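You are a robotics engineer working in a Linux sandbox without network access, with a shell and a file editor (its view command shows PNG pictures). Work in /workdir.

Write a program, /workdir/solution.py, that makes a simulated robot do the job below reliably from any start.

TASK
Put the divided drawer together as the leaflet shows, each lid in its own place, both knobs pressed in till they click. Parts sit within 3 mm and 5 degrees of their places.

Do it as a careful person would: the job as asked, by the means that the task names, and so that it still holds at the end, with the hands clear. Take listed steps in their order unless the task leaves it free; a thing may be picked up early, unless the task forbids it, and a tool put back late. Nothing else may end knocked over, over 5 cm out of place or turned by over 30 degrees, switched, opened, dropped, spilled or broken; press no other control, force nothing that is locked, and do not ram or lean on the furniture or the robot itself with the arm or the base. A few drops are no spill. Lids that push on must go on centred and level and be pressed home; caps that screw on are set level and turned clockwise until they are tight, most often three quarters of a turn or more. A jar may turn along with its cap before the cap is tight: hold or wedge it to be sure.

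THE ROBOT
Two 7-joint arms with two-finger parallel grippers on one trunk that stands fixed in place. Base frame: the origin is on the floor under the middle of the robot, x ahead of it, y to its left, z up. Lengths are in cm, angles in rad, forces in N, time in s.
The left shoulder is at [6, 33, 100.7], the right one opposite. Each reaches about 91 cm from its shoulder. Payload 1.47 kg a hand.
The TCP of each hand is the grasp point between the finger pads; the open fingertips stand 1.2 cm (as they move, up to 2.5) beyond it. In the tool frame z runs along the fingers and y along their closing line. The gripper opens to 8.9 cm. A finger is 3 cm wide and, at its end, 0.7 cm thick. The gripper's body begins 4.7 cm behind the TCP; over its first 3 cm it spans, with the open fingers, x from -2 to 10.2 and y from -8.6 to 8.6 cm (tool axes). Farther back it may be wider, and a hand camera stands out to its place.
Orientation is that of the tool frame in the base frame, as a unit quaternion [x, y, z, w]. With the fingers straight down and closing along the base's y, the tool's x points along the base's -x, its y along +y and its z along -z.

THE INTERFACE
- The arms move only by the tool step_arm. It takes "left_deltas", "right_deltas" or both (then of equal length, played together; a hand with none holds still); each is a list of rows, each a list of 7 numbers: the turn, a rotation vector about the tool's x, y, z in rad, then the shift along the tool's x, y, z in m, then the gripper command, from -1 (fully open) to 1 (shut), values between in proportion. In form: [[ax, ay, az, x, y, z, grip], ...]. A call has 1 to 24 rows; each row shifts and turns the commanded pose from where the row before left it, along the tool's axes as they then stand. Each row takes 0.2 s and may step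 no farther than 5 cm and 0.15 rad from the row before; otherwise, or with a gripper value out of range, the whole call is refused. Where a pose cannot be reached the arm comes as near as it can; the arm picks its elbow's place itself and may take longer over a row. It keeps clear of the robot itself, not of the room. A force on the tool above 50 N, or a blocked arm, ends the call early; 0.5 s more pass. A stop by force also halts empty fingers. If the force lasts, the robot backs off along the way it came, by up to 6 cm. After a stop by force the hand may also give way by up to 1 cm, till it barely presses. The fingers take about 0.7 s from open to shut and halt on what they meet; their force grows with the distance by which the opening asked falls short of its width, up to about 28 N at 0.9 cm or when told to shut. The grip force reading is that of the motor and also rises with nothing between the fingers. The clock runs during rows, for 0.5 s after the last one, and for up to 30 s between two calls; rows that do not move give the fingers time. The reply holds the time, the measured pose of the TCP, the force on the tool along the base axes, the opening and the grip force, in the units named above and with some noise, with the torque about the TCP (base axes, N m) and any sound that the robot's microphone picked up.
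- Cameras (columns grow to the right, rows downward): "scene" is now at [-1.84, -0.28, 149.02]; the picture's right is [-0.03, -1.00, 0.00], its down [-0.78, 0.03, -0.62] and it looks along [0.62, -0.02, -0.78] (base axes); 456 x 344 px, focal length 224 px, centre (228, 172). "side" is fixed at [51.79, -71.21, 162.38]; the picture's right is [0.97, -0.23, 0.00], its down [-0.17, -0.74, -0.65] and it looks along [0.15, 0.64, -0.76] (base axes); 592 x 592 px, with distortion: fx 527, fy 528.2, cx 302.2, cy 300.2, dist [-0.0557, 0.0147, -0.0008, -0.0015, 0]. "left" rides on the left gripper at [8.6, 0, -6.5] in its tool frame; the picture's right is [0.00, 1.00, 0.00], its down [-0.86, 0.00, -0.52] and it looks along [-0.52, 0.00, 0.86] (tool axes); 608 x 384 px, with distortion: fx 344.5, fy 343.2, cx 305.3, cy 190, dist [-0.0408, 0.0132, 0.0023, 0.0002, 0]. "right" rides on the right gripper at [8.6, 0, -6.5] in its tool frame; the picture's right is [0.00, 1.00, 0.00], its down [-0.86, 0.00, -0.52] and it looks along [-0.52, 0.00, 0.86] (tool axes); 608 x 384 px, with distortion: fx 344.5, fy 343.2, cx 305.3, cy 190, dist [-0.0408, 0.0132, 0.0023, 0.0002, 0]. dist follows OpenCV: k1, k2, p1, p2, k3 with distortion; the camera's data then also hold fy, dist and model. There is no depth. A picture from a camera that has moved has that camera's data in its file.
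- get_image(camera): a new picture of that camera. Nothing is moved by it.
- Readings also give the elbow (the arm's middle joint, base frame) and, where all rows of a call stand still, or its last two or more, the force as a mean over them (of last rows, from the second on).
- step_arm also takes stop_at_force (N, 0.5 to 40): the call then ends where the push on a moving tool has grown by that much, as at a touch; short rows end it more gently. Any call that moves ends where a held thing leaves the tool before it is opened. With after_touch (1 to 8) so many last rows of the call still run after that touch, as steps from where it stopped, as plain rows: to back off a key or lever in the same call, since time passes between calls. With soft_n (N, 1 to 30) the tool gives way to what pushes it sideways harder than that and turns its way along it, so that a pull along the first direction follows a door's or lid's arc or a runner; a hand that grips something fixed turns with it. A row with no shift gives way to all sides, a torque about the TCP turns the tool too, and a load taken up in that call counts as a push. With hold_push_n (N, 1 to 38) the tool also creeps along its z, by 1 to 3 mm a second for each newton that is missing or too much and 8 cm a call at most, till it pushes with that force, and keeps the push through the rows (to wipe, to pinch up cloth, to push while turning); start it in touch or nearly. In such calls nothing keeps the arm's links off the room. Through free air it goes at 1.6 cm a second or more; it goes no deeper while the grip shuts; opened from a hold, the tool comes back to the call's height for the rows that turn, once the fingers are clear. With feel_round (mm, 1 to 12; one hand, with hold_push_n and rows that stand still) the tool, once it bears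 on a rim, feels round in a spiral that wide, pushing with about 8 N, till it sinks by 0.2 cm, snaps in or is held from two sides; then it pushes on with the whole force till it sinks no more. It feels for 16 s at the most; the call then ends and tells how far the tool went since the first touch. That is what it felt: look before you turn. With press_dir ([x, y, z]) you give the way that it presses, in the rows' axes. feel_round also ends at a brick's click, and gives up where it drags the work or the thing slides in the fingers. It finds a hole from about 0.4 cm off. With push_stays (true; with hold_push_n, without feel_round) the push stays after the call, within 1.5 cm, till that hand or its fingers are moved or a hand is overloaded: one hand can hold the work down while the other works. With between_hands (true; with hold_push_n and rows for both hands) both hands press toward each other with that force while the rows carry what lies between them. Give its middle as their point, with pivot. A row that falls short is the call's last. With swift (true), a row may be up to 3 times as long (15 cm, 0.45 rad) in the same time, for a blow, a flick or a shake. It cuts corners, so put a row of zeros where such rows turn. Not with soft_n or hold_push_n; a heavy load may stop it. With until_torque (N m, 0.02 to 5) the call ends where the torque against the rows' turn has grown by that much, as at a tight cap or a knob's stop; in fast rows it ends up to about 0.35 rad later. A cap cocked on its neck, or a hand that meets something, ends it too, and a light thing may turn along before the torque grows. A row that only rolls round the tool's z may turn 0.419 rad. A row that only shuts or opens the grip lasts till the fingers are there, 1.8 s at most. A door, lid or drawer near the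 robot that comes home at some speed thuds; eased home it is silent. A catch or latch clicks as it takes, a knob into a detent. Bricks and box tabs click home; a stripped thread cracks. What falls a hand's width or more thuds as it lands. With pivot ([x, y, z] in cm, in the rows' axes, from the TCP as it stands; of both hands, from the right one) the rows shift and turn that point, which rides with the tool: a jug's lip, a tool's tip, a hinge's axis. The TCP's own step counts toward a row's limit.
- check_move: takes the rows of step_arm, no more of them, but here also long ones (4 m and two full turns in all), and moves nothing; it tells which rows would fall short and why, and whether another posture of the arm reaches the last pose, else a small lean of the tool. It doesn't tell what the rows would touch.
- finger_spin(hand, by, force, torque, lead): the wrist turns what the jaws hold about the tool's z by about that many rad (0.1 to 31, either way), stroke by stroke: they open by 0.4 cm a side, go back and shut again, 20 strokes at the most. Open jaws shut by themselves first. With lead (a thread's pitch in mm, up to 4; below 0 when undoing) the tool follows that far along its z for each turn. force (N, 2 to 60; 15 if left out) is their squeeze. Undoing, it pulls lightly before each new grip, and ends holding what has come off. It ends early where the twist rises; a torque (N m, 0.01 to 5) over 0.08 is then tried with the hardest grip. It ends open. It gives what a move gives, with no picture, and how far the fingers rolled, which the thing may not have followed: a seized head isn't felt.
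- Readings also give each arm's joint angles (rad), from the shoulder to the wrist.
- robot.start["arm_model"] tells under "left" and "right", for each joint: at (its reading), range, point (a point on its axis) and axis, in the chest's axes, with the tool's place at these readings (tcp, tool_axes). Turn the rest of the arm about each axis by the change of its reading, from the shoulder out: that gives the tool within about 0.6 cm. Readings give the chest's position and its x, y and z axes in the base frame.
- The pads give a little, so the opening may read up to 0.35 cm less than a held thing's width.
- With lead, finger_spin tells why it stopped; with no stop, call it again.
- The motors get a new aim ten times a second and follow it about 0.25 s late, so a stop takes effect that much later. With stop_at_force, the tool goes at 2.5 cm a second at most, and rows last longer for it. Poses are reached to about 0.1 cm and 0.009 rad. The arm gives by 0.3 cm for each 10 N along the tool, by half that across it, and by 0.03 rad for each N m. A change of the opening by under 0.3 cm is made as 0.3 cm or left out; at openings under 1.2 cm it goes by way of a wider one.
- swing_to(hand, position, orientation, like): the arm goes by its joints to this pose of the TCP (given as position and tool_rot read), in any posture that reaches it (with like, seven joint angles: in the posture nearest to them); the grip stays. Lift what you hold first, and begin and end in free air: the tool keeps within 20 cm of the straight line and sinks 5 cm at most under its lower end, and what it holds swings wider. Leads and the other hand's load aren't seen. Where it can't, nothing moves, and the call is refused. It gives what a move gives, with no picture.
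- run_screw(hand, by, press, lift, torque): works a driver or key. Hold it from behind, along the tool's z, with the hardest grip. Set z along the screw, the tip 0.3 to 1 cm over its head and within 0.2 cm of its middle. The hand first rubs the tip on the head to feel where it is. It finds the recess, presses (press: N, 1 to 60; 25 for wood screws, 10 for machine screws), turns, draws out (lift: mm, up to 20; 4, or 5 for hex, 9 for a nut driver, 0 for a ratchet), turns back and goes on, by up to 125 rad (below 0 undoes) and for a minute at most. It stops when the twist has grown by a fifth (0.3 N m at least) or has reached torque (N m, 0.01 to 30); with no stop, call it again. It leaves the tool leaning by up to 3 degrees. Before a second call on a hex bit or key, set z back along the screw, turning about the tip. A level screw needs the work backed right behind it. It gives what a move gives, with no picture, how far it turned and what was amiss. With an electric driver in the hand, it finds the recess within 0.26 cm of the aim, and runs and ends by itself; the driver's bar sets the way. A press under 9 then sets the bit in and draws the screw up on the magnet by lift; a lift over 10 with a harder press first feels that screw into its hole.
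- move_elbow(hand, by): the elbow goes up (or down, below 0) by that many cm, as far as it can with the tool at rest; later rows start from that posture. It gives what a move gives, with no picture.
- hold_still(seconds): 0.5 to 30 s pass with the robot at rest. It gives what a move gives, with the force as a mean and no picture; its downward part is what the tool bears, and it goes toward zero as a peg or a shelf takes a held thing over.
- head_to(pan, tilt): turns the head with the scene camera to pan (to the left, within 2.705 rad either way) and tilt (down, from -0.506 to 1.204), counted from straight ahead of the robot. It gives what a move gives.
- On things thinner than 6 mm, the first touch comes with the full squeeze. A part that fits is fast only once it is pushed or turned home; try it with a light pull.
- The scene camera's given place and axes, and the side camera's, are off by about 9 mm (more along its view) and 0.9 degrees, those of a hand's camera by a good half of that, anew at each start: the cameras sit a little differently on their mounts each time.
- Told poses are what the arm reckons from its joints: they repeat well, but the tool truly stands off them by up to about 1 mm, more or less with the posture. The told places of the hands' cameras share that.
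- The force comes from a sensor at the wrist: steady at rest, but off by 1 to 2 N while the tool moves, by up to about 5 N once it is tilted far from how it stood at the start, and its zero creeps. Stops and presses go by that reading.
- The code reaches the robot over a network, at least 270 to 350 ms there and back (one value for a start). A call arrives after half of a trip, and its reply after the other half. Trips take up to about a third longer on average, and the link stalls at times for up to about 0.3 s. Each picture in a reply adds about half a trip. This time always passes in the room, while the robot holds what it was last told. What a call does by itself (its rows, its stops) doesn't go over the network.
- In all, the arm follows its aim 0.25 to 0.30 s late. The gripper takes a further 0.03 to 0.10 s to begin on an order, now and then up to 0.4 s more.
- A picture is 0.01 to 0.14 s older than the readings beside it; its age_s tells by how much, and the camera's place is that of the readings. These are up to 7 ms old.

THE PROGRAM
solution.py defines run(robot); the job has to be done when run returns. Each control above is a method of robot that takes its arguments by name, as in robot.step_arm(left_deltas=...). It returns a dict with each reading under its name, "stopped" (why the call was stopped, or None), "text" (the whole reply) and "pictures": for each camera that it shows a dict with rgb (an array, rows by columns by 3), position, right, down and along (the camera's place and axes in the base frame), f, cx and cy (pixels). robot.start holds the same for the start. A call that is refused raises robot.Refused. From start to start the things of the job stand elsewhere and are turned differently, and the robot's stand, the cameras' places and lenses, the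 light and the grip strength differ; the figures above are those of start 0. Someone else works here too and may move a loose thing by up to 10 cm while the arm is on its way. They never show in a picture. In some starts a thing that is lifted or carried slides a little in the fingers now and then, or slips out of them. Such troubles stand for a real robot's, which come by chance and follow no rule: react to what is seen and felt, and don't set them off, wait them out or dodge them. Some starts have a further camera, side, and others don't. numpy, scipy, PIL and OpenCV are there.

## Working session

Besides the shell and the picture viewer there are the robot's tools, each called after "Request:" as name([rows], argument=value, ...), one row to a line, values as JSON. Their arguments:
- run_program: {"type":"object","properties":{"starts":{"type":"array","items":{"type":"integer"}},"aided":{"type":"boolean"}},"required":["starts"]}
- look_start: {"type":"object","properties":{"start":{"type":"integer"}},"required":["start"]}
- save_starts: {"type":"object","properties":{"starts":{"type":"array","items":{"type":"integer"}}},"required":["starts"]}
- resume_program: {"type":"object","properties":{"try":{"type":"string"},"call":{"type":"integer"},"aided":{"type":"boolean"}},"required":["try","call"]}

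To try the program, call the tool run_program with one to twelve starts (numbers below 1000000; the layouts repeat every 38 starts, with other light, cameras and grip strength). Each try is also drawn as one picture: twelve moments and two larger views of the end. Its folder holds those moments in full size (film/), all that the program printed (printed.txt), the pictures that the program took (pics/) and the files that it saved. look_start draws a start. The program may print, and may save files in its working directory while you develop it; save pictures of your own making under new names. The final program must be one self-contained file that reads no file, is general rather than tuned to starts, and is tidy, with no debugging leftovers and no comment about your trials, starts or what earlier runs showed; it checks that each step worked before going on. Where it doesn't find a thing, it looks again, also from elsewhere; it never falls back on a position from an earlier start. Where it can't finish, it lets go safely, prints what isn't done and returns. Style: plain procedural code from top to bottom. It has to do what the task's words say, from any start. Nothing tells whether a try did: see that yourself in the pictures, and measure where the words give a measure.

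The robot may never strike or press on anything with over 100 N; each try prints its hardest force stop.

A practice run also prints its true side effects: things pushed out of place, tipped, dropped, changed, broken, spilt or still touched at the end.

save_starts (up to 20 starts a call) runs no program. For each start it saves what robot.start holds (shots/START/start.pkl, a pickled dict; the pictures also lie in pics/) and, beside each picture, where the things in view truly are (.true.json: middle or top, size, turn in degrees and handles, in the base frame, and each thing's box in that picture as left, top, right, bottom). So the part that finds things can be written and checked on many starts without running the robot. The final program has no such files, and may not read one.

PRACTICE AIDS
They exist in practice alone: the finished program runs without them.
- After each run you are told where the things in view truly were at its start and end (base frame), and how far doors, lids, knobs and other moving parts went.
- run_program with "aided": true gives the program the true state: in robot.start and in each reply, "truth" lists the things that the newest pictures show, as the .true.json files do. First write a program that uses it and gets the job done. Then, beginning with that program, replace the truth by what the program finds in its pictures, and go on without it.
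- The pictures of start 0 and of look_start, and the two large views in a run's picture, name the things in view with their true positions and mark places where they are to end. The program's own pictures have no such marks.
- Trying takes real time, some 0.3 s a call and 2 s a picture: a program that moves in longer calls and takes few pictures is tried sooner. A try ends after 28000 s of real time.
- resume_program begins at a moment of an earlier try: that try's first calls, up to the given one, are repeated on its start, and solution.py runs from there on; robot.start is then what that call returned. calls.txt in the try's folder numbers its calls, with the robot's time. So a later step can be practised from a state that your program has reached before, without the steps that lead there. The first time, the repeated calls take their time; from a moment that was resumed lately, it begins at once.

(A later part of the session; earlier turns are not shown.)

```bash
cd /workdir && ls && ls src dev && wc -l src/*.py
```

```text
dev
pics
runs
shots
solution.py
src
start0
v
dev:
base.py
build.sh
cam.py
hook.py
kin.py
l.sh
leaf.pkl
mont.py
mount20.pkl
off.py
pk.py
r0.py
r1.py
r2.py
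r3.py
r4.py
r5.py
r6.py
r7.py
rect.py
t1.py
t2.py
t3.py
t4.py
t5.py
t6.py
t7.py
t8.py
t9.py
truth.py
vis.py
x1.py
x2.py
x3.py
x4.py

src:
10_geometry.py
20_models.py
30_vision.py
40_arms.py
50_survey.py
60_handling.py
70_assembly.py
90_run.py
  139 src/10_geometry.py
  160 src/20_models.py
  303 src/30_vision.py
  262 src/40_arms.py
  209 src/50_survey.py
  338 src/60_handling.py
  324 src/70_assembly.py
  102 src/90_run.py
 1837 total
```

```bash
cd /workdir && cat src/10_geometry.py src/20_models.py
```

```text
"""Puts the divided drawer together as its leaflet shows.

Every part is known by a solid model. The hand cameras are calibrated on the racks, and the
models' edges are fitted to their pictures to find the parts on the table, in the fingers and in
the drawer. The joints are then closed by touch, and each is checked before the next step.
Lengths are in cm; poses are 4 x 4 matrices in the base frame unless said otherwise.
"""
import itertools
import types

import cv2
import numpy as np
from scipy.spatial import ConvexHull
from scipy.spatial.transform import Rotation


# ---------------------------------------------------------------- poses

def rotation(vector):
    angle = np.linalg.norm(vector)
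    if angle < 1e-12:
        return np.eye(3)
    x, y, z = np.asarray(vector) / angle
    k = np.array([[0, -z, y], [z, 0, -x], [-y, x, 0]])
    return np.eye(3) + np.sin(angle) * k + (1 - np.cos(angle)) * k @ k


def rotation_vector(matrix):
    return Rotation.from_matrix(matrix[:3, :3]).as_rotvec()


def pose(matrix, position):
    result = np.eye(4)
    result[:3, :3] = matrix
    result[:3, 3] = position
    return result


def shift(x=0.0, y=0.0, z=0.0):
    return pose(np.eye(3), [x, y, z])


def turn(x=0.0, y=0.0, z=0.0):
    """The turn by a rotation vector given in degrees."""
    return pose(rotation(np.radians([x, y, z])), 0)


def inverse(T):
    return pose(T[:3, :3].T, -T[:3, :3].T @ T[:3, 3])


def apply(T, points):
    return np.asarray(points, float) @ T[:3, :3].T + T[:3, 3]


def from_twist(twist):
    return pose(rotation(twist[3:]), twist[:3])


def to_twist(T):
    return np.r_[T[:3, 3], rotation_vector(T)]


def heading(T):
    return np.degrees(np.arctan2(T[1, 0], T[0, 0]))


def wrap(angle, period=360.0):
    return (angle + period / 2) % period - period / 2


def distance(A, B):
    return np.linalg.norm(A[:3, 3] - B[:3, 3])


def angle_between(A, B):
    return np.degrees(np.linalg.norm(rotation_vector(inverse(A) @ B)))


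def between(A, B, share):
    return pose(A[:3, :3] @ rotation(share * rotation_vector(inverse(A) @ B)),
                A[:3, 3] + share * (B[:3, 3] - A[:3, 3]))


# ---------------------------------------------------------------- solids made of convex pieces

MOST_FACES = 14


def box(xs, ys, zs):
    return np.array(list(itertools.product(xs, ys, zs)), float)


def faces_of(corners):
    """Rows (normal, offset) that are negative inside the piece, padded to one length."""
    faces = []
    for face in ConvexHull(corners).equations:
        if not any(np.abs(face - other).max() < 1e-5 for other in faces):
            faces.append(face)
    return np.array(faces + [[0, 0, 0, -1e3]] * (MOST_FACES - len(faces)))


def depth_inside(faces, points):
    """How far each point lies inside the union of the pieces; below zero, about how far outside."""
    return -(faces[..., :3] @ points.T + faces[..., 3:]).max(1).min(0)


def solid(pieces, spacing=0.22, plain=()):
    """The pieces' faces, and points with tangents along the true edges of their union.

    Pieces in `plain` hide things and stand in the way, but give no edges.
    """
    faces = np.array([faces_of(piece) for piece in list(pieces) + list(plain)])
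    points, tangents, edges = [np.zeros((0, 3))], [np.zeros((0, 3))], [np.zeros(0, int)]
    ring = np.radians(np.arange(3, 360, 10))
    for corners, own in zip(pieces, faces):
        touching = np.abs(corners @ own[:, :3].T + own[:, 3]) < 1e-5
        for i, j in itertools.combinations(range(len(corners)), 2):
            length = np.linalg.norm(corners[j] - corners[i])
            if (touching[i] & touching[j]).sum() < 2 or length < 0.29:
                continue
            tangent = (corners[j] - corners[i]) / length
            count = max(2, int(round(length / spacing)))
            along = corners[i] + np.outer(np.linspace(0.13, length - 0.13, count), tangent)
            normal = own[touching[i] & touching[j]][0, :3]
            around = 0.02 * (np.outer(np.cos(ring), normal) + np.outer(np.sin(ring), np.cross(tangent, normal)))
            filled = (depth_inside(faces, (along[:, None] + around).reshape(-1, 3)) > 0).reshape(count, -1).sum(1)
            along = along[(np.abs(filled - 18) > 2) & (filled < 34)]
            points.append(along)
            tangents.append(np.tile(tangent, (len(along), 1)))
            edges.append(np.full(len(along), len(edges)))
    points, tangents, edges = np.vstack(points), np.vstack(tangents), np.concatenate(edges)
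    _, first = np.unique(np.round(points, 2) + 0.0, axis=0, return_index=True)
    first.sort()
    corners = np.vstack(list(pieces) + list(plain))
    return dict(pieces=list(pieces) + list(plain), faces=faces, points=points[first], tangents=tangents[first],
                edges=edges[first], corners=corners, low=corners.min(0), high=corners.max(0))


# ---------------------------------------------------------------- the parts
# A board's frame has x along it, y across it and z up from the middle of its foot. The drawer's
# frame is the bottom's: x from the front to the back, y to the left, z up from the table.

PITCH = 5.2
INNER_WIDTH, INNER_DEPTH = 25.4, 15.0
FLOOR, WALL_TOP, DIVIDER_HEIGHT = 1.0, 7.0, 4.0
WALL, FRONT_WALL, DIVIDER = 1.1, 1.8, 0.6
GROOVE, GROOVE_DEPTH = 0.7, 0.4
BOTTOM_HALF = (8.05, 13.15)
MIDDLE = -0.55
COLUMNS = PITCH * np.array([-1.5, -0.5, 0.5, 1.5])
ROWS = PITCH * np.array([-0.5, 0.5])
TAIL_TOP = 6.1
HOLE_HEIGHT = 3.85
LID_HALF, LID_PLUG, LID_TOP, PEG_TOP, PEG = 2.55, 0.7, 1.1, 2.6, 1.3
KNOB, KNOB_END, KNOB_COLLAR, KNOB_TIP = 2.6, -0.7, 1.8, 3.0


def lands(start, end, cuts, width):
    """The stretches between cuts of the given width."""
    marks = [start] + [c + s * width / 2 for c in cuts for s in (-1, 1)] + [end]
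    return list(zip(marks[::2], marks[1::2]))


def prism(outline, zs):
    return np.array([(x, y, z) for x, y in outline for z in zs], float)


def upright(outline, ys):
    return np.array([(x, y, z) for x, z in outline for y in ys], float)


def dovetail(root, length, neck, tip, z_full, z_end, chamfer=0.12):
    """A sliding tail whose end at z_end is chamfered; length is signed along x."""
    sign, up = np.sign(length), np.sign(z_end - z_full)
    full = [(root, -neck / 2), (root, neck / 2), (root + length, -tip / 2), (root + length, tip / 2)]
    small = [(x - sign * chamfer * (x != root), y - np.sign(y) * chamfer) for x, y in full]
    return [prism(full, (z_full, z_end - 0.3 * up)), np.r_[prism(full, [z_end - 0.3 * up]), prism(small, [z_end])]]


def bottom_model():
    x, y = BOTTOM_HALF
    tongue = np.r_[box((-x, x), (-y + 0.15, y - 0.15), (0.5, FLOOR)), box((-x, x), (-y, y), (0.6, FLOOR - 0.1))]
    return solid([box((-x, x), (-y + 0.5, y - 0.5), (0, 0.5)), tongue])


def side_model(inward):
    """x counts from the middle of the drawer's inside; the grooves open toward y = inward."""
    front, rear, slot = -INNER_DEPTH / 2, 9.8, INNER_DEPTH / 2 + WALL / 2
    outer, face = -WALL / 2, WALL / 2
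    deep, shallow, zs = face - 0.53, face - GROOVE_DEPTH, (FLOOR + 0.04, WALL_TOP)
    pieces = [box((front, rear), (outer, deep), (0, WALL_TOP)), box((front, rear), (deep, face), (0, 0.46)),
              prism([(slot + 0.5, deep), (slot + 0.34, face), (rear, face), (rear, deep)], zs),
              prism([(slot - 0.5, deep), (slot - 0.34, face), (ROWS[1] + GROOVE / 2, face),
                     (ROWS[1] + GROOVE / 2, deep)], zs)]
    pieces += [box(xs, (deep, face), zs) for xs in lands(front, rear, ROWS, GROOVE)[:2]]
    pieces += [box((x - GROOVE / 2, x + GROOVE / 2), (deep, shallow), zs) for x in ROWS]
    pieces += dovetail(front, -0.9, 0.6, 1.0, FLOOR, TAIL_TOP)
    return solid([piece * [1, inward, 1] for piece in pieces])


def back_model():
    half, zs, floor = INNER_WIDTH / 2 - 0.03, (0, WALL_TOP - FLOOR), WALL / 2 - GROOVE_DEPTH
    pieces = [box((-half, half), (-WALL / 2, floor), zs)]
    pieces += [box(xs, (floor, WALL / 2), zs) for xs in lands(-half, half, COLUMNS, GROOVE)]
    for sign in (-1, 1):
        pieces += dovetail(sign * half, sign * 0.53, 0.6, 0.88, zs[1], 0)
    return solid(pieces)


def front_model():
    half, slot, face = 14.88, (INNER_WIDTH + WALL) / 2, FRONT_WALL / 2
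    deep, floor, stop = face - 0.93, face - GROOVE_DEPTH, TAIL_TOP + 0.05
    inner = COLUMNS[-1] + GROOVE / 2
    pieces = [box((-half, half), (-face, deep), (0, WALL_TOP)), box((-inner, inner), (deep, floor), (0, WALL_TOP)),
              box((-inner, inner), (floor, face), (0, FLOOR))]
    pieces += [box(xs, (floor, face), (FLOOR, WALL_TOP)) for xs in lands(-half, half, COLUMNS, GROOVE)[1:-1]]
    for sign in (-1, 1):
        ends = [prism([(inner, deep), (inner, face), (slot - 0.35, face), (slot - 0.56, deep)], (0, stop)),
                prism([(half, deep), (half, face), (slot + 0.35, face), (slot + 0.56, deep)], (0, stop)),
                box((inner, half), (deep, face), (stop, WALL_TOP))]
        pieces += [piece * [sign, 1, 1] for piece in ends]
    return solid(pieces)


def divider_model(length, cuts, slots_up):
    c, top, middle, half = 0.15, DIVIDER_HEIGHT, DIVIDER_HEIGHT / 2 - 0.05, length / 2
    outlines = [[(-half + c, 0), (half - c, 0), (half, c), (half, middle), (-half, middle), (-half, c)]]
    outlines += [[(a, middle), (b, middle), (b, top - c), (b - c, top), (a + c, top), (a, top - c)]
                 for a, b in lands(-half, half, cuts, GROOVE)]
    if not slots_up:
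        outlines = [[(x, top - z) for x, z in outline] for outline in outlines]
    return solid([upright(outline, (-DIVIDER / 2, DIVIDER / 2)) for outline in outlines])


def round_piece(radii, zs):
    around = np.radians(np.arange(0, 360, 30))
    return np.array([(r * np.cos(a), r * np.sin(a), z) for r, z in zip(radii, zs) for a in around])


def lid_model():
    square = (-LID_HALF, LID_HALF)
    plug = np.r_[box((-2.0, 2.0), (-2.0, 2.0), [0]), box((-2.2, 2.2), (-2.2, 2.2), (0.25, LID_PLUG))]
    return solid([box(square, square, (LID_PLUG, LID_TOP))],
                 plain=[plug, round_piece((PEG / 2, PEG / 2), (LID_TOP, PEG_TOP))])


def rack_model(slots, half):
    """slots: (y, thickness) of the boards, which stand on the plate between blocks."""
    low, high = min(slots)[0] - 2.15, max(slots)[0] + 2.15
    marks = [low] + sorted(y + s * (t / 2 + 0.05) for y, t in slots for s in (-1, 1)) + [high]
    blocks = [box((s * (half - 1.8), s * half), ys, (0.4, 2.0)) for s in (-1, 1) for ys in zip(marks[::2], marks[1::2])]
    return solid([box((-half, half), (low, high), (0, 0.4))] + blocks)


def knob_model():
    """Turned about x, which points along the peg from the middle of the head. It is seen by its silhouette."""
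    profile = np.array([(KNOB_END, 0.9), (-0.58, 1.15), (-0.35, KNOB / 2), (0.37, KNOB / 2), (0.93, 0.72), (1.15, 0.68),
                        (KNOB_COLLAR, 0.88), (KNOB_COLLAR + 0.01, 0.39), (KNOB_TIP - 0.2, 0.39), (KNOB_TIP, 0.27)])
    pairs = list(zip(profile, profile[1:]))
    model = solid([], plain=[apply(turn(y=90), round_piece((a[1], b[1]), (a[0], b[0]))) for a, b in pairs])
    ring = np.radians(np.arange(0, 360, 5))
    ring = np.c_[np.ones(len(ring)), np.cos(ring), np.sin(ring)]
    rings = [(a + share * (b - a), (b - a) / np.linalg.norm(b - a)) for a, b in pairs for share in (0.15, 0.5, 0.85)]
    model["points"] = np.vstack([ring * [x, r, r] for (x, r), _ in rings])
    model["normals"] = np.vstack([ring * [-dr, dx, dx] for _, (dx, dr) in rings])
    model["edges"] = np.arange(len(model["points"])) // (3 * len(ring))
    return model


def holder_model():
    return solid([box((0, 1.85), (-4.52, 4.52), (0, 4.65)), box((1.85, 3.52), (-4.52, 4.52), (0, 0.9))])


def leaflet_model():
    return solid([apply(turn(y=30), box((0, 0.05), (-21, 21), (0, 29.7)))])


def fingertip(opening):
    """How far the fingertips stand beyond the TCP."""
    return np.sqrt(5.5 ** 2 - (opening / 2 - 0.9) ** 2) - 3.0


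def gripper_model(opening):
    """In the tool's frame. Its points cover the surface, to measure the room around it."""
    tip, y = fingertip(opening), opening / 2
    pad = np.r_[box((-1.55, 1.55), (y, y + 0.75), [tip]), box((-1.55, 1.55), (y, y + 1.3), [tip - 3.7])]
    knuckle = np.r_[box((-2, 2), (y + 0.1, y + 1.6), [tip - 3.7]), box((-2, 2), (y + 0.1, y + 3.6), [tip - 6]),
                    box((-2, 2), (0, y + 4.1), [-7.5])]
    trunk = [box((-4, 4), (-6.5, 6.5), (-16, -7.5)), box((4, 10.4), (-4.8, 4.8), (-12, -4.7)),
             box((-5.5, 5.5), (-5.5, 5.5), (-30, -16))]
    fingers = [piece * [1, sign, 1] for piece in (pad, knuckle) for sign in (-1, 1)]
    model = solid([], plain=fingers + trunk)
    model["fingers"] = solid([], plain=[piece + [0.15, 0, 0.1] for piece in fingers])
    model["points"] = np.unique([a + share * (b - a) for piece in model["pieces"]
                                 for a, b in itertools.combinations(piece, 2) for share in (0, 0.5, 1)], axis=0)
    return model
```

```bash
cd /workdir && cat src/30_vision.py src/40_arms.py
```

```text
# ---------------------------------------------------------------- fitting models to pictures
# A body is a dict: its pose T in its parent's frame (a body, a hand's name or None) and a model.

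CAMERA_MOUNT = pose(np.array([[0, 1, 0], [-0.8557, 0, -0.5175], [-0.5175, 0, 0.8557]]).T, [8.6, 0, -6.5])


def body(name, model, T, parent=None):
    return dict(name=name, model=model, T=T, parent=parent)


def chain(thing):
    """The thing and the bodies that it rides on, and the hand (or None) that they all hang on."""
    links = []
    while isinstance(thing, dict):
        links.append(thing)
        thing = thing["parent"]
    return links, thing


def place_of(thing, hands=None):
    links, hand = chain(thing)
    T = hands[hand] if hand else np.eye(4)
    for link in reversed(links):
        T = T @ link["T"]
    return T


def make_view(picture, mount, hands, hand=None, hiding=()):
    """A picture made ready for fitting. `mount` is the correction of its camera's told pose."""
    axes = np.array([picture["right"], picture["down"], picture["along"]], float).T
    told = pose(Rotation.from_matrix(axes).as_matrix(), picture["position"])
    smooth = cv2.GaussianBlur(picture["rgb"].astype(np.float32), (0, 0), 0.8)
    grey = smooth.mean(2, keepdims=True)
    colour = np.concatenate([grey, smooth[..., :1] - smooth[..., 2:], smooth[..., 1:2] - grey], 2)
    colour[..., 1] *= 0.6
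    slopes = [cv2.Sobel(colour, cv2.CV_32F, *order, ksize=3, scale=1 / 8) for order in ((1, 0), (0, 1))]
    noise = np.median(np.linalg.norm(slopes[0], axis=2))
    return dict(rgb=picture["rgb"], slopes=slopes, noise=max(noise, 0.5), told=told, hand=hand, hands=hands,
                mount=mount, error=dict(body("error", None, np.eye(4)), rest=np.eye(4)), hiding=list(hiding),
                focal=np.array([picture["f"], picture.get("fy", picture["f"])]),
                centre=np.array([picture["cx"], picture["cy"]]) - 0.5,
                dist=np.array(picture.get("dist", np.zeros(5)), float))


def camera_of(view):
    return view["told"] @ view["error"]["T"] @ view["mount"]["T"]


def seen_place(view, thing):
    """The thing's pose in the camera's frame. What the camera's own hand holds shares its error."""
    if view["hand"] and chain(thing)[1] == view["hand"]:
        return inverse(view["told"] @ view["mount"]["T"]) @ place_of(thing, view["hands"])
    return inverse(camera_of(view)) @ place_of(thing, view["hands"])


def project(view, points):
    """Pixels of points given in the camera's frame."""
    xy = np.clip(points[..., :2] / np.maximum(points[..., 2:], 0.5), -1.6, 1.6)
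    x, y = xy[..., 0], xy[..., 1]
    k1, k2, p1, p2, k3 = view["dist"]
    r2 = x * x + y * y
    gain = 1 + r2 * (k1 + r2 * (k2 + r2 * k3))
    bent = np.stack([x * gain + 2 * p1 * x * y + p2 * (r2 + 2 * x * x),
                     y * gain + p1 * (r2 + 2 * y * y) + 2 * p2 * x * y], -1)
    return bent * view["focal"] + view["centre"]


def in_picture(view, pixels, margin=3):
    height, width = view["rgb"].shape[:2]
    return ((pixels >= margin) & (pixels <= [width - 1 - margin, height - 1 - margin])).all(-1)


def sample(image, pixels):
    flat = pixels.reshape(-1, 2).astype(np.float32)
    flat = np.r_[flat, np.zeros((-len(flat) % 1024, 2), np.float32)].reshape(-1, 1024, 2)
    values = cv2.remap(image, flat, None, cv2.INTER_LINEAR).reshape(-1, *image.shape[2:])
    return values[:pixels.size // 2].reshape(pixels.shape[:-1] + image.shape[2:])


def crosses(faces, eye, points):
    """Whether the line from each point to the eye runs through one of the convex pieces."""
    near = (faces[..., :3] @ points.T + faces[..., 3:] + 0.004).astype(np.float32)
    far = (faces[..., :3] @ eye + faces[..., 3] + 0.004).astype(np.float32)[..., None]
    share = near / np.where(near == far, 1e-9, near - far)
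    enters = np.where(near > 0, np.where(far > 0, 2, share), 0).max(1)
    leaves = np.where((near <= 0) & (far > 0), share, 1).min(1)
    return (enters < leaves).any(0)


def hidden(view, points, things):
    """Which points (camera frame) lie behind any of the things."""
    result = np.zeros(len(points), bool)
    for thing in list(things) + view["hiding"]:
        model, back = thing["model"], inverse(seen_place(view, thing))
        local = apply(back, points)
        bounds = np.c_[np.r_[np.eye(3), -np.eye(3)], np.r_[-model["high"], model["low"]] - 0.01]
        open_ = np.flatnonzero(~result & crosses(bounds[None], back[:3, 3], local))
        if len(open_):
            result[open_] = crosses(model["faces"], back[:3, 3], local[open_])
    return result


def edge_points(view, thing, things, step=4.0):
    """The thing's edge points that the camera sees, about `step` pixels apart: indices, pixels, normals."""
    model, T = thing["model"], seen_place(view, thing)
    points = apply(T, model["points"])
    pixels = project(view, points)
    rounded = "normals" in model
    if rounded:
        normals, rays = model["normals"] @ T[:3, :3].T, points / np.linalg.norm(points, axis=1, keepdims=True)
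    tangents = np.cross(normals, rays) if rounded else model["tangents"] @ T[:3, :3].T
    along = project(view, points + 0.02 * tangents) - pixels
    scale = np.linalg.norm(along, axis=1) / 0.02
    if rounded:
        chosen = np.abs((normals * rays).sum(1)) < 0.07
    else:
        chosen = np.arange(len(points)) % np.clip(np.round(step / (0.22 * scale + 1e-6)), 1, 6) == 0
    index = np.flatnonzero(chosen & (points[:, 2] > 2) & in_picture(view, pixels)
                           & (scale * points[:, 2] > 0.2 * view["focal"][0]))
    index = index[~hidden(view, points[index], things)]
    return index, pixels[index], along[index][:, ::-1] * [1, -1] / (0.02 * scale[index, None])


def edge_strength(view, pixels, normals):
    """The picture's slope across edges with the given normals, less what runs the wrong way."""
    gx, gy = (sample(slope, pixels) for slope in view["slopes"])
    across = np.linalg.norm(gx * normals[..., :1] + gy * normals[..., 1:], axis=-1)
    lengthwise = np.linalg.norm(gx * normals[..., 1:] - gy * normals[..., :1], axis=-1)
    return across, lengthwise


def find_edges(view, pixels, normals, reach):
    """The three likeliest edges on each normal: offsets in pixels, and weights from 0 to 1."""
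    offsets = np.arange(-np.ceil(reach) - 1, np.ceil(reach) + 1.1, 1.0)
    beside = normals[:, None, None, ::-1] * [1, -1] * np.array([-1.0, 0.0, 1.0])[:, None]
    spots = pixels[:, None, None] + normals[:, None, None] * offsets[:, None, None] + beside
    across, lengthwise = (a.mean(2) for a in edge_strength(view, spots, normals[:, None, None]))
    left, middle, right = across[:, :-2], across[:, 1:-1], across[:, 2:]
    peak = (middle > left) & (middle >= right) & (middle > 1.5 * lengthwise[:, 1:-1])
    over = np.maximum(middle / view["noise"] - 2.0, 0)
    weight = peak * over ** 2 / (over ** 2 + 16)
    exact = offsets[1:-1] + 0.5 * (right - left) / np.maximum(2 * middle - left - right, 1e-6) * peak
    best = np.argsort(-weight * np.exp(-0.5 * (exact / reach) ** 2), 1)[:, :3]
    return np.take_along_axis(exact, best, 1), np.take_along_axis(weight, best, 1)


def match(view, targets, things, reach):
    """Candidate picture edges for the seen edge points of each target."""
    seen = [(thing, *edge_points(view, thing, things)) for thing in targets]
    seen = [entry for entry in seen if len(entry[1])]
    if not seen:
        return []
    all_pixels, all_normals = (np.vstack([entry[k] for entry in seen]) for k in (2, 3))
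    matches = []
    for thing, index, pixels, normals in seen:
        gap = all_pixels[None].astype(np.float32) - pixels[:, None].astype(np.float32)
        across = np.abs(gap[..., 0] * normals[:, :1] + gap[..., 1] * normals[:, 1:])
        lengthwise = np.abs(gap[..., 0] * normals[:, 1:] - gap[..., 1] * normals[:, :1])
        crowded = ((across > 0.8) & (across < 3.5) & (lengthwise < 4) & (np.abs(normals @ all_normals.T) > 0.9)).any(1)
        offsets, weights = find_edges(view, pixels, normals, reach)
        edges = thing["model"]["edges"][index]
        trust = np.where(crowded, 0.15, 1.0) / np.sqrt(1 + np.bincount(edges)[edges] / 4)
        matches.append(dict(view=view, thing=thing, index=index, normals=normals, trust=trust, weights=weights,
                            found=(pixels * normals).sum(1)[:, None] + offsets))
    return matches


def match_rows(entry, columns):
    """A match's misses in pixels, and how they change with the twists of the bodies in `columns`."""
    view, thing, normals = entry["view"], entry["thing"], entry["normals"]
    points = apply(seen_place(view, thing), thing["model"]["points"][entry["index"]])
    misses = entry["found"] - (project(view, points) * normals).sum(1)[:, None]
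    pull = np.c_[normals, -(normals * points[:, :2]).sum(1) / points[:, 2]] * view["focal"][0] / points[:, 2:]
    links, hand = chain(thing)
    movers = [(link, seen_place(view, link), 1) for link in links] + [(view["mount"], np.eye(4), -1)]
    if not (hand and hand == view["hand"]):
        movers.append((view["error"], inverse(view["mount"]["T"]), -1))
    rows = np.zeros((len(points), 6 * len(columns)))
    for mover, T, sign in movers:
        if id(mover) in columns:
            local = pull @ T[:3, :3]
            k = 6 * columns[id(mover)]
            rows[:, k:k + 6] = sign * np.c_[local, np.cross(apply(inverse(T), points), local)]
    return misses, rows


def fit(views, targets, things, free, reaches=(6, 3, 2)):
    """Moves the free bodies until the targets' edges lie on the pictures' edges.

    `free` lists (body, spread): how far it may be off along and about its own axes (cm, degrees).
    Each target is left with "seen", the number of its edge points in sight, "support", the share of them
    that were found, and "detail", that share with short edges counting as much as long ones.
    """
    columns = {id(mover): k for k, (mover, _) in enumerate(free)}
    priors = [mover.get("rest", mover["T"]).copy() for mover, _ in free]
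    stiffness = np.concatenate([np.maximum(np.r_[s[:3], np.radians(s[3:])], 1e-5) ** -2.0 for _, s in free])
    for reach in reaches:
        matches = [entry for view in views for entry in match(view, targets, things, reach + 1)]
        for width in np.geomspace(0.6 * reach, max(0.25 * reach, 0.6), 4):
            normal = np.diag(stiffness)
            gradient = -stiffness * np.concatenate([to_twist(inverse(prior) @ mover["T"])
                                                    for prior, (mover, _) in zip(priors, free)])
            for entry in matches:
                misses, rows = match_rows(entry, columns)
                likely = entry["weights"] * np.exp(-0.5 * (misses / width) ** 2)
                weights = likely / (likely.sum(1, keepdims=True) + 0.15) * entry["trust"][:, None] / 0.5 ** 2
                normal += rows.T @ (rows * weights.sum(1)[:, None])
                gradient += rows.T @ (weights * misses).sum(1)
            for (mover, _), twist in zip(free, np.linalg.solve(normal, gradient).reshape(-1, 6)):
                mover["T"] = mover["T"] @ from_twist(twist)
    for thing in targets:
        own = [entry for entry in matches if entry["thing"] is thing]
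        thing["seen"], thing["support"], thing["detail"] = 0, 0.0, 0.0
        if own:
            hits = np.concatenate([((np.abs(match_rows(entry, {})[0]) < 1.2) & (entry["weights"] > 0.1)).any(1) for entry in own])
            edges = np.concatenate([thing["model"]["edges"][entry["index"]] for entry in own])
            thing["seen"], thing["support"] = len(hits), hits.mean()
            thing["detail"] = np.average(hits, weights=1 / np.bincount(edges)[edges])
    spreads = np.sqrt(np.diag(np.linalg.inv(normal))).reshape(-1, 6)
    for (mover, _), spread in zip(free, spreads):
        mover["spread"] = np.r_[spread[:3], np.degrees(spread[3:])]
    return matches


# ---------------------------------------------------------------- searching pictures

def grid(xs, ys, z, step):
    x, y = np.meshgrid(np.arange(xs[0], xs[1] + 0.01, step), np.arange(ys[0], ys[1] + 0.01, step))
    return np.c_[x.ravel(), y.ravel(), np.full(x.size, z)]


def around(point, radius, z, step):
    return grid((point[0] - radius, point[0] + radius), (point[1] - radius, point[1] + radius), z, step)


def pixels_of(view, points):
    return project(view, apply(inverse(camera_of(view)), points))


def wood_mask(view):
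    """What is warmer in colour, or much brighter, than the grey mat."""
    smooth = cv2.GaussianBlur(view["rgb"].astype(np.float32), (0, 0), 1.2) + 8
    warmth = np.log(smooth[..., 0] / smooth[..., 2])
    grey = warmth < np.percentile(warmth[::4, ::4], 30)
    return ((warmth > np.median(warmth[grey]) + 0.15) | (smooth[..., 0] > 235)).astype(np.float32)


def covered_mask(view, things):
    """What the given things, the fingers and the picture's border hide."""
    mask = np.zeros(view["rgb"].shape[:2], np.float32)
    for thing in list(things) + view["hiding"]:
        T = seen_place(view, thing)
        for piece in thing["model"]["pieces"]:
            corners = apply(T, piece)
            if corners[:, 2].min() > 0.5:
                cv2.fillConvexPoly(mask, cv2.convexHull(np.round(project(view, corners)).astype(np.int32)), 1.0)
    return cv2.dilate(mask, np.ones((3, 3), np.uint8))


def face_outline(model, T=np.eye(4), count=12):
    """Points and tangents round the top of the model's bounds, as it stands at T, and points on that face."""
    corners = apply(T, np.vstack(model["pieces"][:model.get("main")]))
    low, high = corners.min(0), corners.max(0)
    middle, half = np.r_[(low[:2] + high[:2]) / 2, high[2]], (high - low) / 2 * [1, 1, 0]
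    points, tangents = [], []
    for along, across in ((0, 1), (1, 0)):
        shares = np.linspace(-0.85, 0.85, int(np.clip(count * half[along] / half.max(), 3, count)))
        for sign in (-1, 1):
            points.append(middle + np.outer(shares, np.eye(3)[along] * half) + sign * np.eye(3)[across] * half)
            tangents.append(np.tile(np.eye(3)[along], (len(shares), 1)))
    inset = np.maximum(half - 0.7, 0)
    return np.vstack(points), np.vstack(tangents), middle + inset * [[0, 0, 0], [1, 1, 0], [-1, -1, 0], [1, -1, 0], [-1, 1, 0]]


def search(view, outlines, spots, yaws, known=(), count=1, apart=3.0):
    """The best poses, as (score from 0 to 1, pose), of wooden faces laid at each spot at each yaw."""
    points, tangents, inside = (np.vstack(part) for part in zip(*outlines))
    seen = 1 - covered_mask(view, known)
    bare = seen * (1 - wood_mask(view))
    found = []
    spots = spots[in_picture(view, pixels_of(view, spots), -20)]
    for yaw in yaws:
        T, left = turn(z=yaw), spots
        for point in apply(T, inside):
            left = left[sample(bare, pixels_of(view, left + point)) < 0.9] if len(left) else left
        left = left[sample(seen, pixels_of(view, left[:, None] + apply(T, points))).mean(1) > 0.55] if len(left) else left
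        if not len(left):
            continue
        pixels = pixels_of(view, left[:, None] + apply(T, points))
        along = pixels_of(view, left[:, None] + apply(T, points + 0.1 * tangents)) - pixels
        along /= np.linalg.norm(along, axis=2, keepdims=True) + 1e-9
        across, lengthwise = edge_strength(view, pixels, along[..., ::-1] * [1, -1])
        weights = sample(seen, pixels)
        scores = (np.clip((across - lengthwise) / (5 * view["noise"]), 0, 1) * weights).sum(1) / (
            0.8 * weights.sum(1) + 0.2 * len(points))
        found += [(scores[k], shift(*left[k]) @ T) for k in np.argsort(-scores)[:60 * count]]
    best = []
    for score, T in sorted(found, key=lambda entry: -entry[0]):
        if len(best) < count and all(distance(T, other) > apart for _, other in best):
            best.append((score, T))
    return best


# ---------------------------------------------------------------- the arms

HANDS = ("left", "right")
SHOULDERS = dict(left=np.array([6, 33, 100.7]), right=np.array([6, -33, 100.7]))
POSTURE = [0.5, 0.1, -0.3, 1.7, 0, 1, 0]
DOWN = turn(x=180)
OPEN = 8.86
CAMERA_LEAN = 31.15
TABLE = 74.0

job = types.SimpleNamespace()


class Setback(Exception):
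    """A step went wrong; it may be tried again after a new look."""


def tool(hand):
    return pose(Rotation.from_quat(job.reading[hand + "_tool_rot"]).as_matrix(), job.reading[hand + "_position"])


def tools():
    return {hand: tool(hand) for hand in HANDS}


def opening(hand):
    return job.reading[hand + "_gripper_width"]


def force(hand):
    return np.array(job.reading.get(hand + "_mean force", job.reading[hand + "_ft_force"]))


def place(thing):
    return place_of(thing, tools())


def pointing(yaw=0.0, tilt=0.0):
    """The fingers point down, the camera stands toward `yaw`, and the tips swing toward it by `tilt`."""
    return turn(z=yaw) @ turn(y=-tilt) @ DOWN


def bearing(hand, point):
    offset = np.asarray(point) - SHOULDERS[hand]
    return np.degrees(np.arctan2(offset[1], offset[0]))


def facing(T):
    """The yaw of a tool pose, as `pointing` counts it."""
    return heading(T @ turn(z=90)) + 90


def roll(hand, T):
    """About how far the last joint stands from the middle of its range, in degrees."""
    return wrap(facing(T) - bearing(hand, apply(T, [0, 0, -24.7])))


def reach_left(hand, T):
    """How much farther the arm could stretch at this pose of the tool; below 0 it is out of reach."""
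    wrist = inverse(T)[:3] @ np.r_[SHOULDERS[hand], 1] - [0, 0, -24.7]
    span = np.hypot(np.hypot(wrist[0], wrist[1]) - 7.6, wrist[2])
    return min(65.7 - span, span - 14, (150 - abs(roll(hand, T))) / 3)


def gripper_at(width):
    key = round(2 * width) / 2
    if key not in job.grippers:
        job.grippers[key] = gripper_model(key)
    return job.grippers[key]


def gap(model, T, things):
    """About the least distance between a model at T and the things; below 0 they overlap."""
    least = 5.0
    for thing in things:
        other, relative = thing["model"], inverse(T) @ place(thing)
        for a, b, M in ((model, other, relative), (other, model, inverse(relative))):
            points = apply(M, np.r_[b["corners"], b["points"][::2]])
            points = points[((points > a["low"] - least) & (points < a["high"] + least)).all(1)]
            if len(points):
                least = min(least, -depth_inside(a["faces"], points).max())
    return least


def room(T, width, but=()):
    """The gap between the gripper at T and the table or what stands on it."""
    model = gripper_at(width)
    standing = [thing for thing in job.things.values() if not chain(thing)[1] and all(thing is not b for b in but)]
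    return min(gap(model, T, standing), apply(T, model["corners"])[:, 2].min() - TABLE)


def line(start, end, pace):
    count = int(np.ceil(max(distance(start, end) / pace, angle_between(start, end) / min(7.0, 6 * pace), 1e-6)))
    return [between(start, end, (k + 1) / count) for k in range(count)]


def play(hand, poses, rest=0, **options):
    """Leads the tool from where it is through the poses. Tells why it was stopped, if it was."""
    poses = [tool(hand)] + list(poses)
    twists = [to_twist(inverse(a) @ b) for a, b in zip(poses, poses[1:])] + [np.zeros(6)] * rest
    rows = [[*map(float, twist[3:]), *map(float, twist[:3] / 100), job.grips[hand]] for twist in twists]
    for first in range(0, len(rows), 24):
        job.reading = job.robot.step_arm(**{hand + "_deltas": rows[first:first + 24]}, **options)
        if job.reading["stopped"]:
            return job.reading["stopped"]
    return None


def move(hand, *targets, pace=3.5, rest=0, **options):
    """Straight lines through the targets, `pace` cm a row."""
    starts = (tool(hand),) + targets
    return play(hand, [T for a, b in zip(starts, targets) for T in line(a, b, pace)], rest, **options)


def go(hand, *targets, **options):
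    """A move through free air, which must arrive."""
    for _ in range(3):
        stopped = move(hand, *targets, **options)
        if stopped:
            raise Setback(f"the {hand} arm was stopped: {stopped}")
        targets = targets[-1:]
        if distance(tool(hand), targets[0]) < 0.5 and angle_between(tool(hand), targets[0]) < 1.5:
            return
    raise Setback(f"the {hand} arm does not get there")


def set_opening(hand, width):
    job.grips[hand] = float(np.clip(1 - 2 * width / OPEN, -1, 1))
    play(hand, [], rest=1)


def held_by(hand):
    return next((thing for thing in job.things.values() if thing["parent"] == hand), None)


def free_hands():
    return [hand for hand in HANDS if not held_by(hand)]


def lowest(hand, T):
    """The height of the lowest point of the gripper and what it holds, with the tool at T."""
    corners, thing = gripper_at(opening(hand))["corners"], held_by(hand)
    if thing:
        corners = np.r_[corners, apply(thing["T"], thing["model"]["corners"])]
    return apply(T, corners)[:, 2].min()


def lifted(hand, T, height):
    """T raised until all hangs at least `height` over the table, and drawn in if the arm needs that."""
    T = shift(z=max(0, TABLE + height - lowest(hand, T))) @ T
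    inward = (SHOULDERS[hand] - T[:3, 3]) * [1, 1, 0]
    for _ in range(12):
        if reach_left(hand, T) > 0.5 or np.linalg.norm(inward) < 45:
            break
        T = shift(*(inward / np.linalg.norm(inward))) @ T
    return T


def clear_of_leaflet(hand, poses):
    if "leaflet" not in job.things:
        return True
    leaflet, thing = [job.things["leaflet"]], held_by(hand)
    return all(gap(gripper_at(opening(hand)), T, leaflet) > 1 and (not thing or gap(thing["model"], T @ thing["T"], leaflet) > 1)
               for a, b in zip(poses, poses[1:]) for T in line(a, b, 3.0))


def travel(hand, target, height=10.0, rest=2):
    """Goes up, over everything on the table, and down to the target; the other arm makes way."""
    other = HANDS[hand == "left"]
    if job.busy == other:
        park(other)
    job.busy = hand
    start, end = lifted(hand, tool(hand), height), lifted(hand, target, height)
    middle = between(start, end, 0.5)
    halfway = (roll(hand, start) + roll(hand, end)) / 2
    if abs(halfway - roll(hand, middle)) > 60:
        middle = pose(pointing(bearing(hand, middle[:3, 3]) + halfway)[:3, :3], middle[:3, 3])
    middle = lifted(hand, middle, height)
    for back in (0, 6, 12, 20):
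        way = [start, shift(x=-back) @ middle, end]
        if clear_of_leaflet(hand, way):
            break
    way = [T for T in way if distance(T, tool(hand)) > 0.3 or angle_between(T, tool(hand)) > 2]
    if distance(end, target) < 1.5:
        return go(hand, *way, target, rest=rest)
    if way:
        go(hand, *way)
    go(hand, target, pace=1.2, rest=rest, stop_at_force=10)


def parking(hand):
    return shift(32, 1.3 * SHOULDERS[hand][1], 106) @ pointing()


def park(hand):
    job.busy = hand
    travel(hand, parking(hand), rest=0)
    unwind(hand)
    job.busy = None


def unwind(hand):
    """From any posture to the parking place, with the elbow up and the last joint in the middle of its range."""
    T = parking(hand)
    if tool(hand)[2, 3] < T[2, 3] - 1:
        move(hand, shift(z=T[2, 3] - tool(hand)[2, 3]) @ tool(hand))
    for _ in range(2):
        try:
            job.reading = job.robot.swing_to(hand=hand, position=T[:3, 3].tolist(), like=POSTURE,
                                             orientation=Rotation.from_matrix(T[:3, :3]).as_quat().tolist())
            return
        except job.robot.Refused:
            move(hand, pose(tool(hand)[:3, :3], T[:3, 3]))
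    side = np.sign(job.reading[hand + "_joint angles"][6] * SHOULDERS[hand][1])
    go(hand, pose(pointing(90 * side)[:3, :3], T[:3, 3]), T)


# ---------------------------------------------------------------- looking

def look(hand):
    """A picture from the hand's camera, made ready for fitting.

    The camera's pose is told more finely than the tool's, so the tool's is worked out from it.
    """
    picture = job.robot.get_image(camera=hand)["pictures"][hand]
    fingers = body("fingers", gripper_at(opening(hand))["fingers"], np.eye(4), hand)
    view = make_view(picture, job.mounts[hand], tools(), hand, [fingers])
    job.offsets[hand].append(to_twist(inverse(tool(hand) @ CAMERA_MOUNT) @ view["told"]))
    view["hands"][hand] = view["told"] @ inverse(CAMERA_MOUNT @ from_twist(np.mean(job.offsets[hand], 0)))
    return view


def viewpoint(hand, target, away, yaw=0.0, lean=0.0):
    """A tool pose whose camera looks down at the target from `away` cm, leaning toward the arm if need be.

    With `lean` above 0 the camera looks toward its own side, below 0 toward the fingers' side.
    """
    axis = apply(turn(z=bearing(hand, target)), [0, -1, 0])
    for extra in (0, 8, -8, 16, -16, 24, -24, 32, 40, 48):
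        T = turn(*(extra * axis)) @ pointing(yaw, CAMERA_LEAN + lean)
        camera = T @ CAMERA_MOUNT
        T = shift(*(np.asarray(target) - away * camera[:3, 2] - camera[:3, 3])) @ T
        if reach_left(hand, T) > 2 and room(T, opening(hand)) > 2:
            return T
    return None


def look_at(hand, target, away, yaw=0.0, lean=0.0):
    """A list of one view, or an empty list if the camera cannot get there."""
    T = viewpoint(hand, target, away, yaw, lean)
    if T is None:
        return []
    travel(hand, T)
    return [look(hand)]


def refine(views, targets, free, reaches=(6, 3, 2)):
    """Fits the free bodies; each view may be off by as much as the arm's readings are."""
    errors = [(view["error"], [0.02] * 3 + [0.04] * 3) for view in views[:-1]]
    return fit(views, targets, list(job.things.values()), list(free) + errors, reaches)
```

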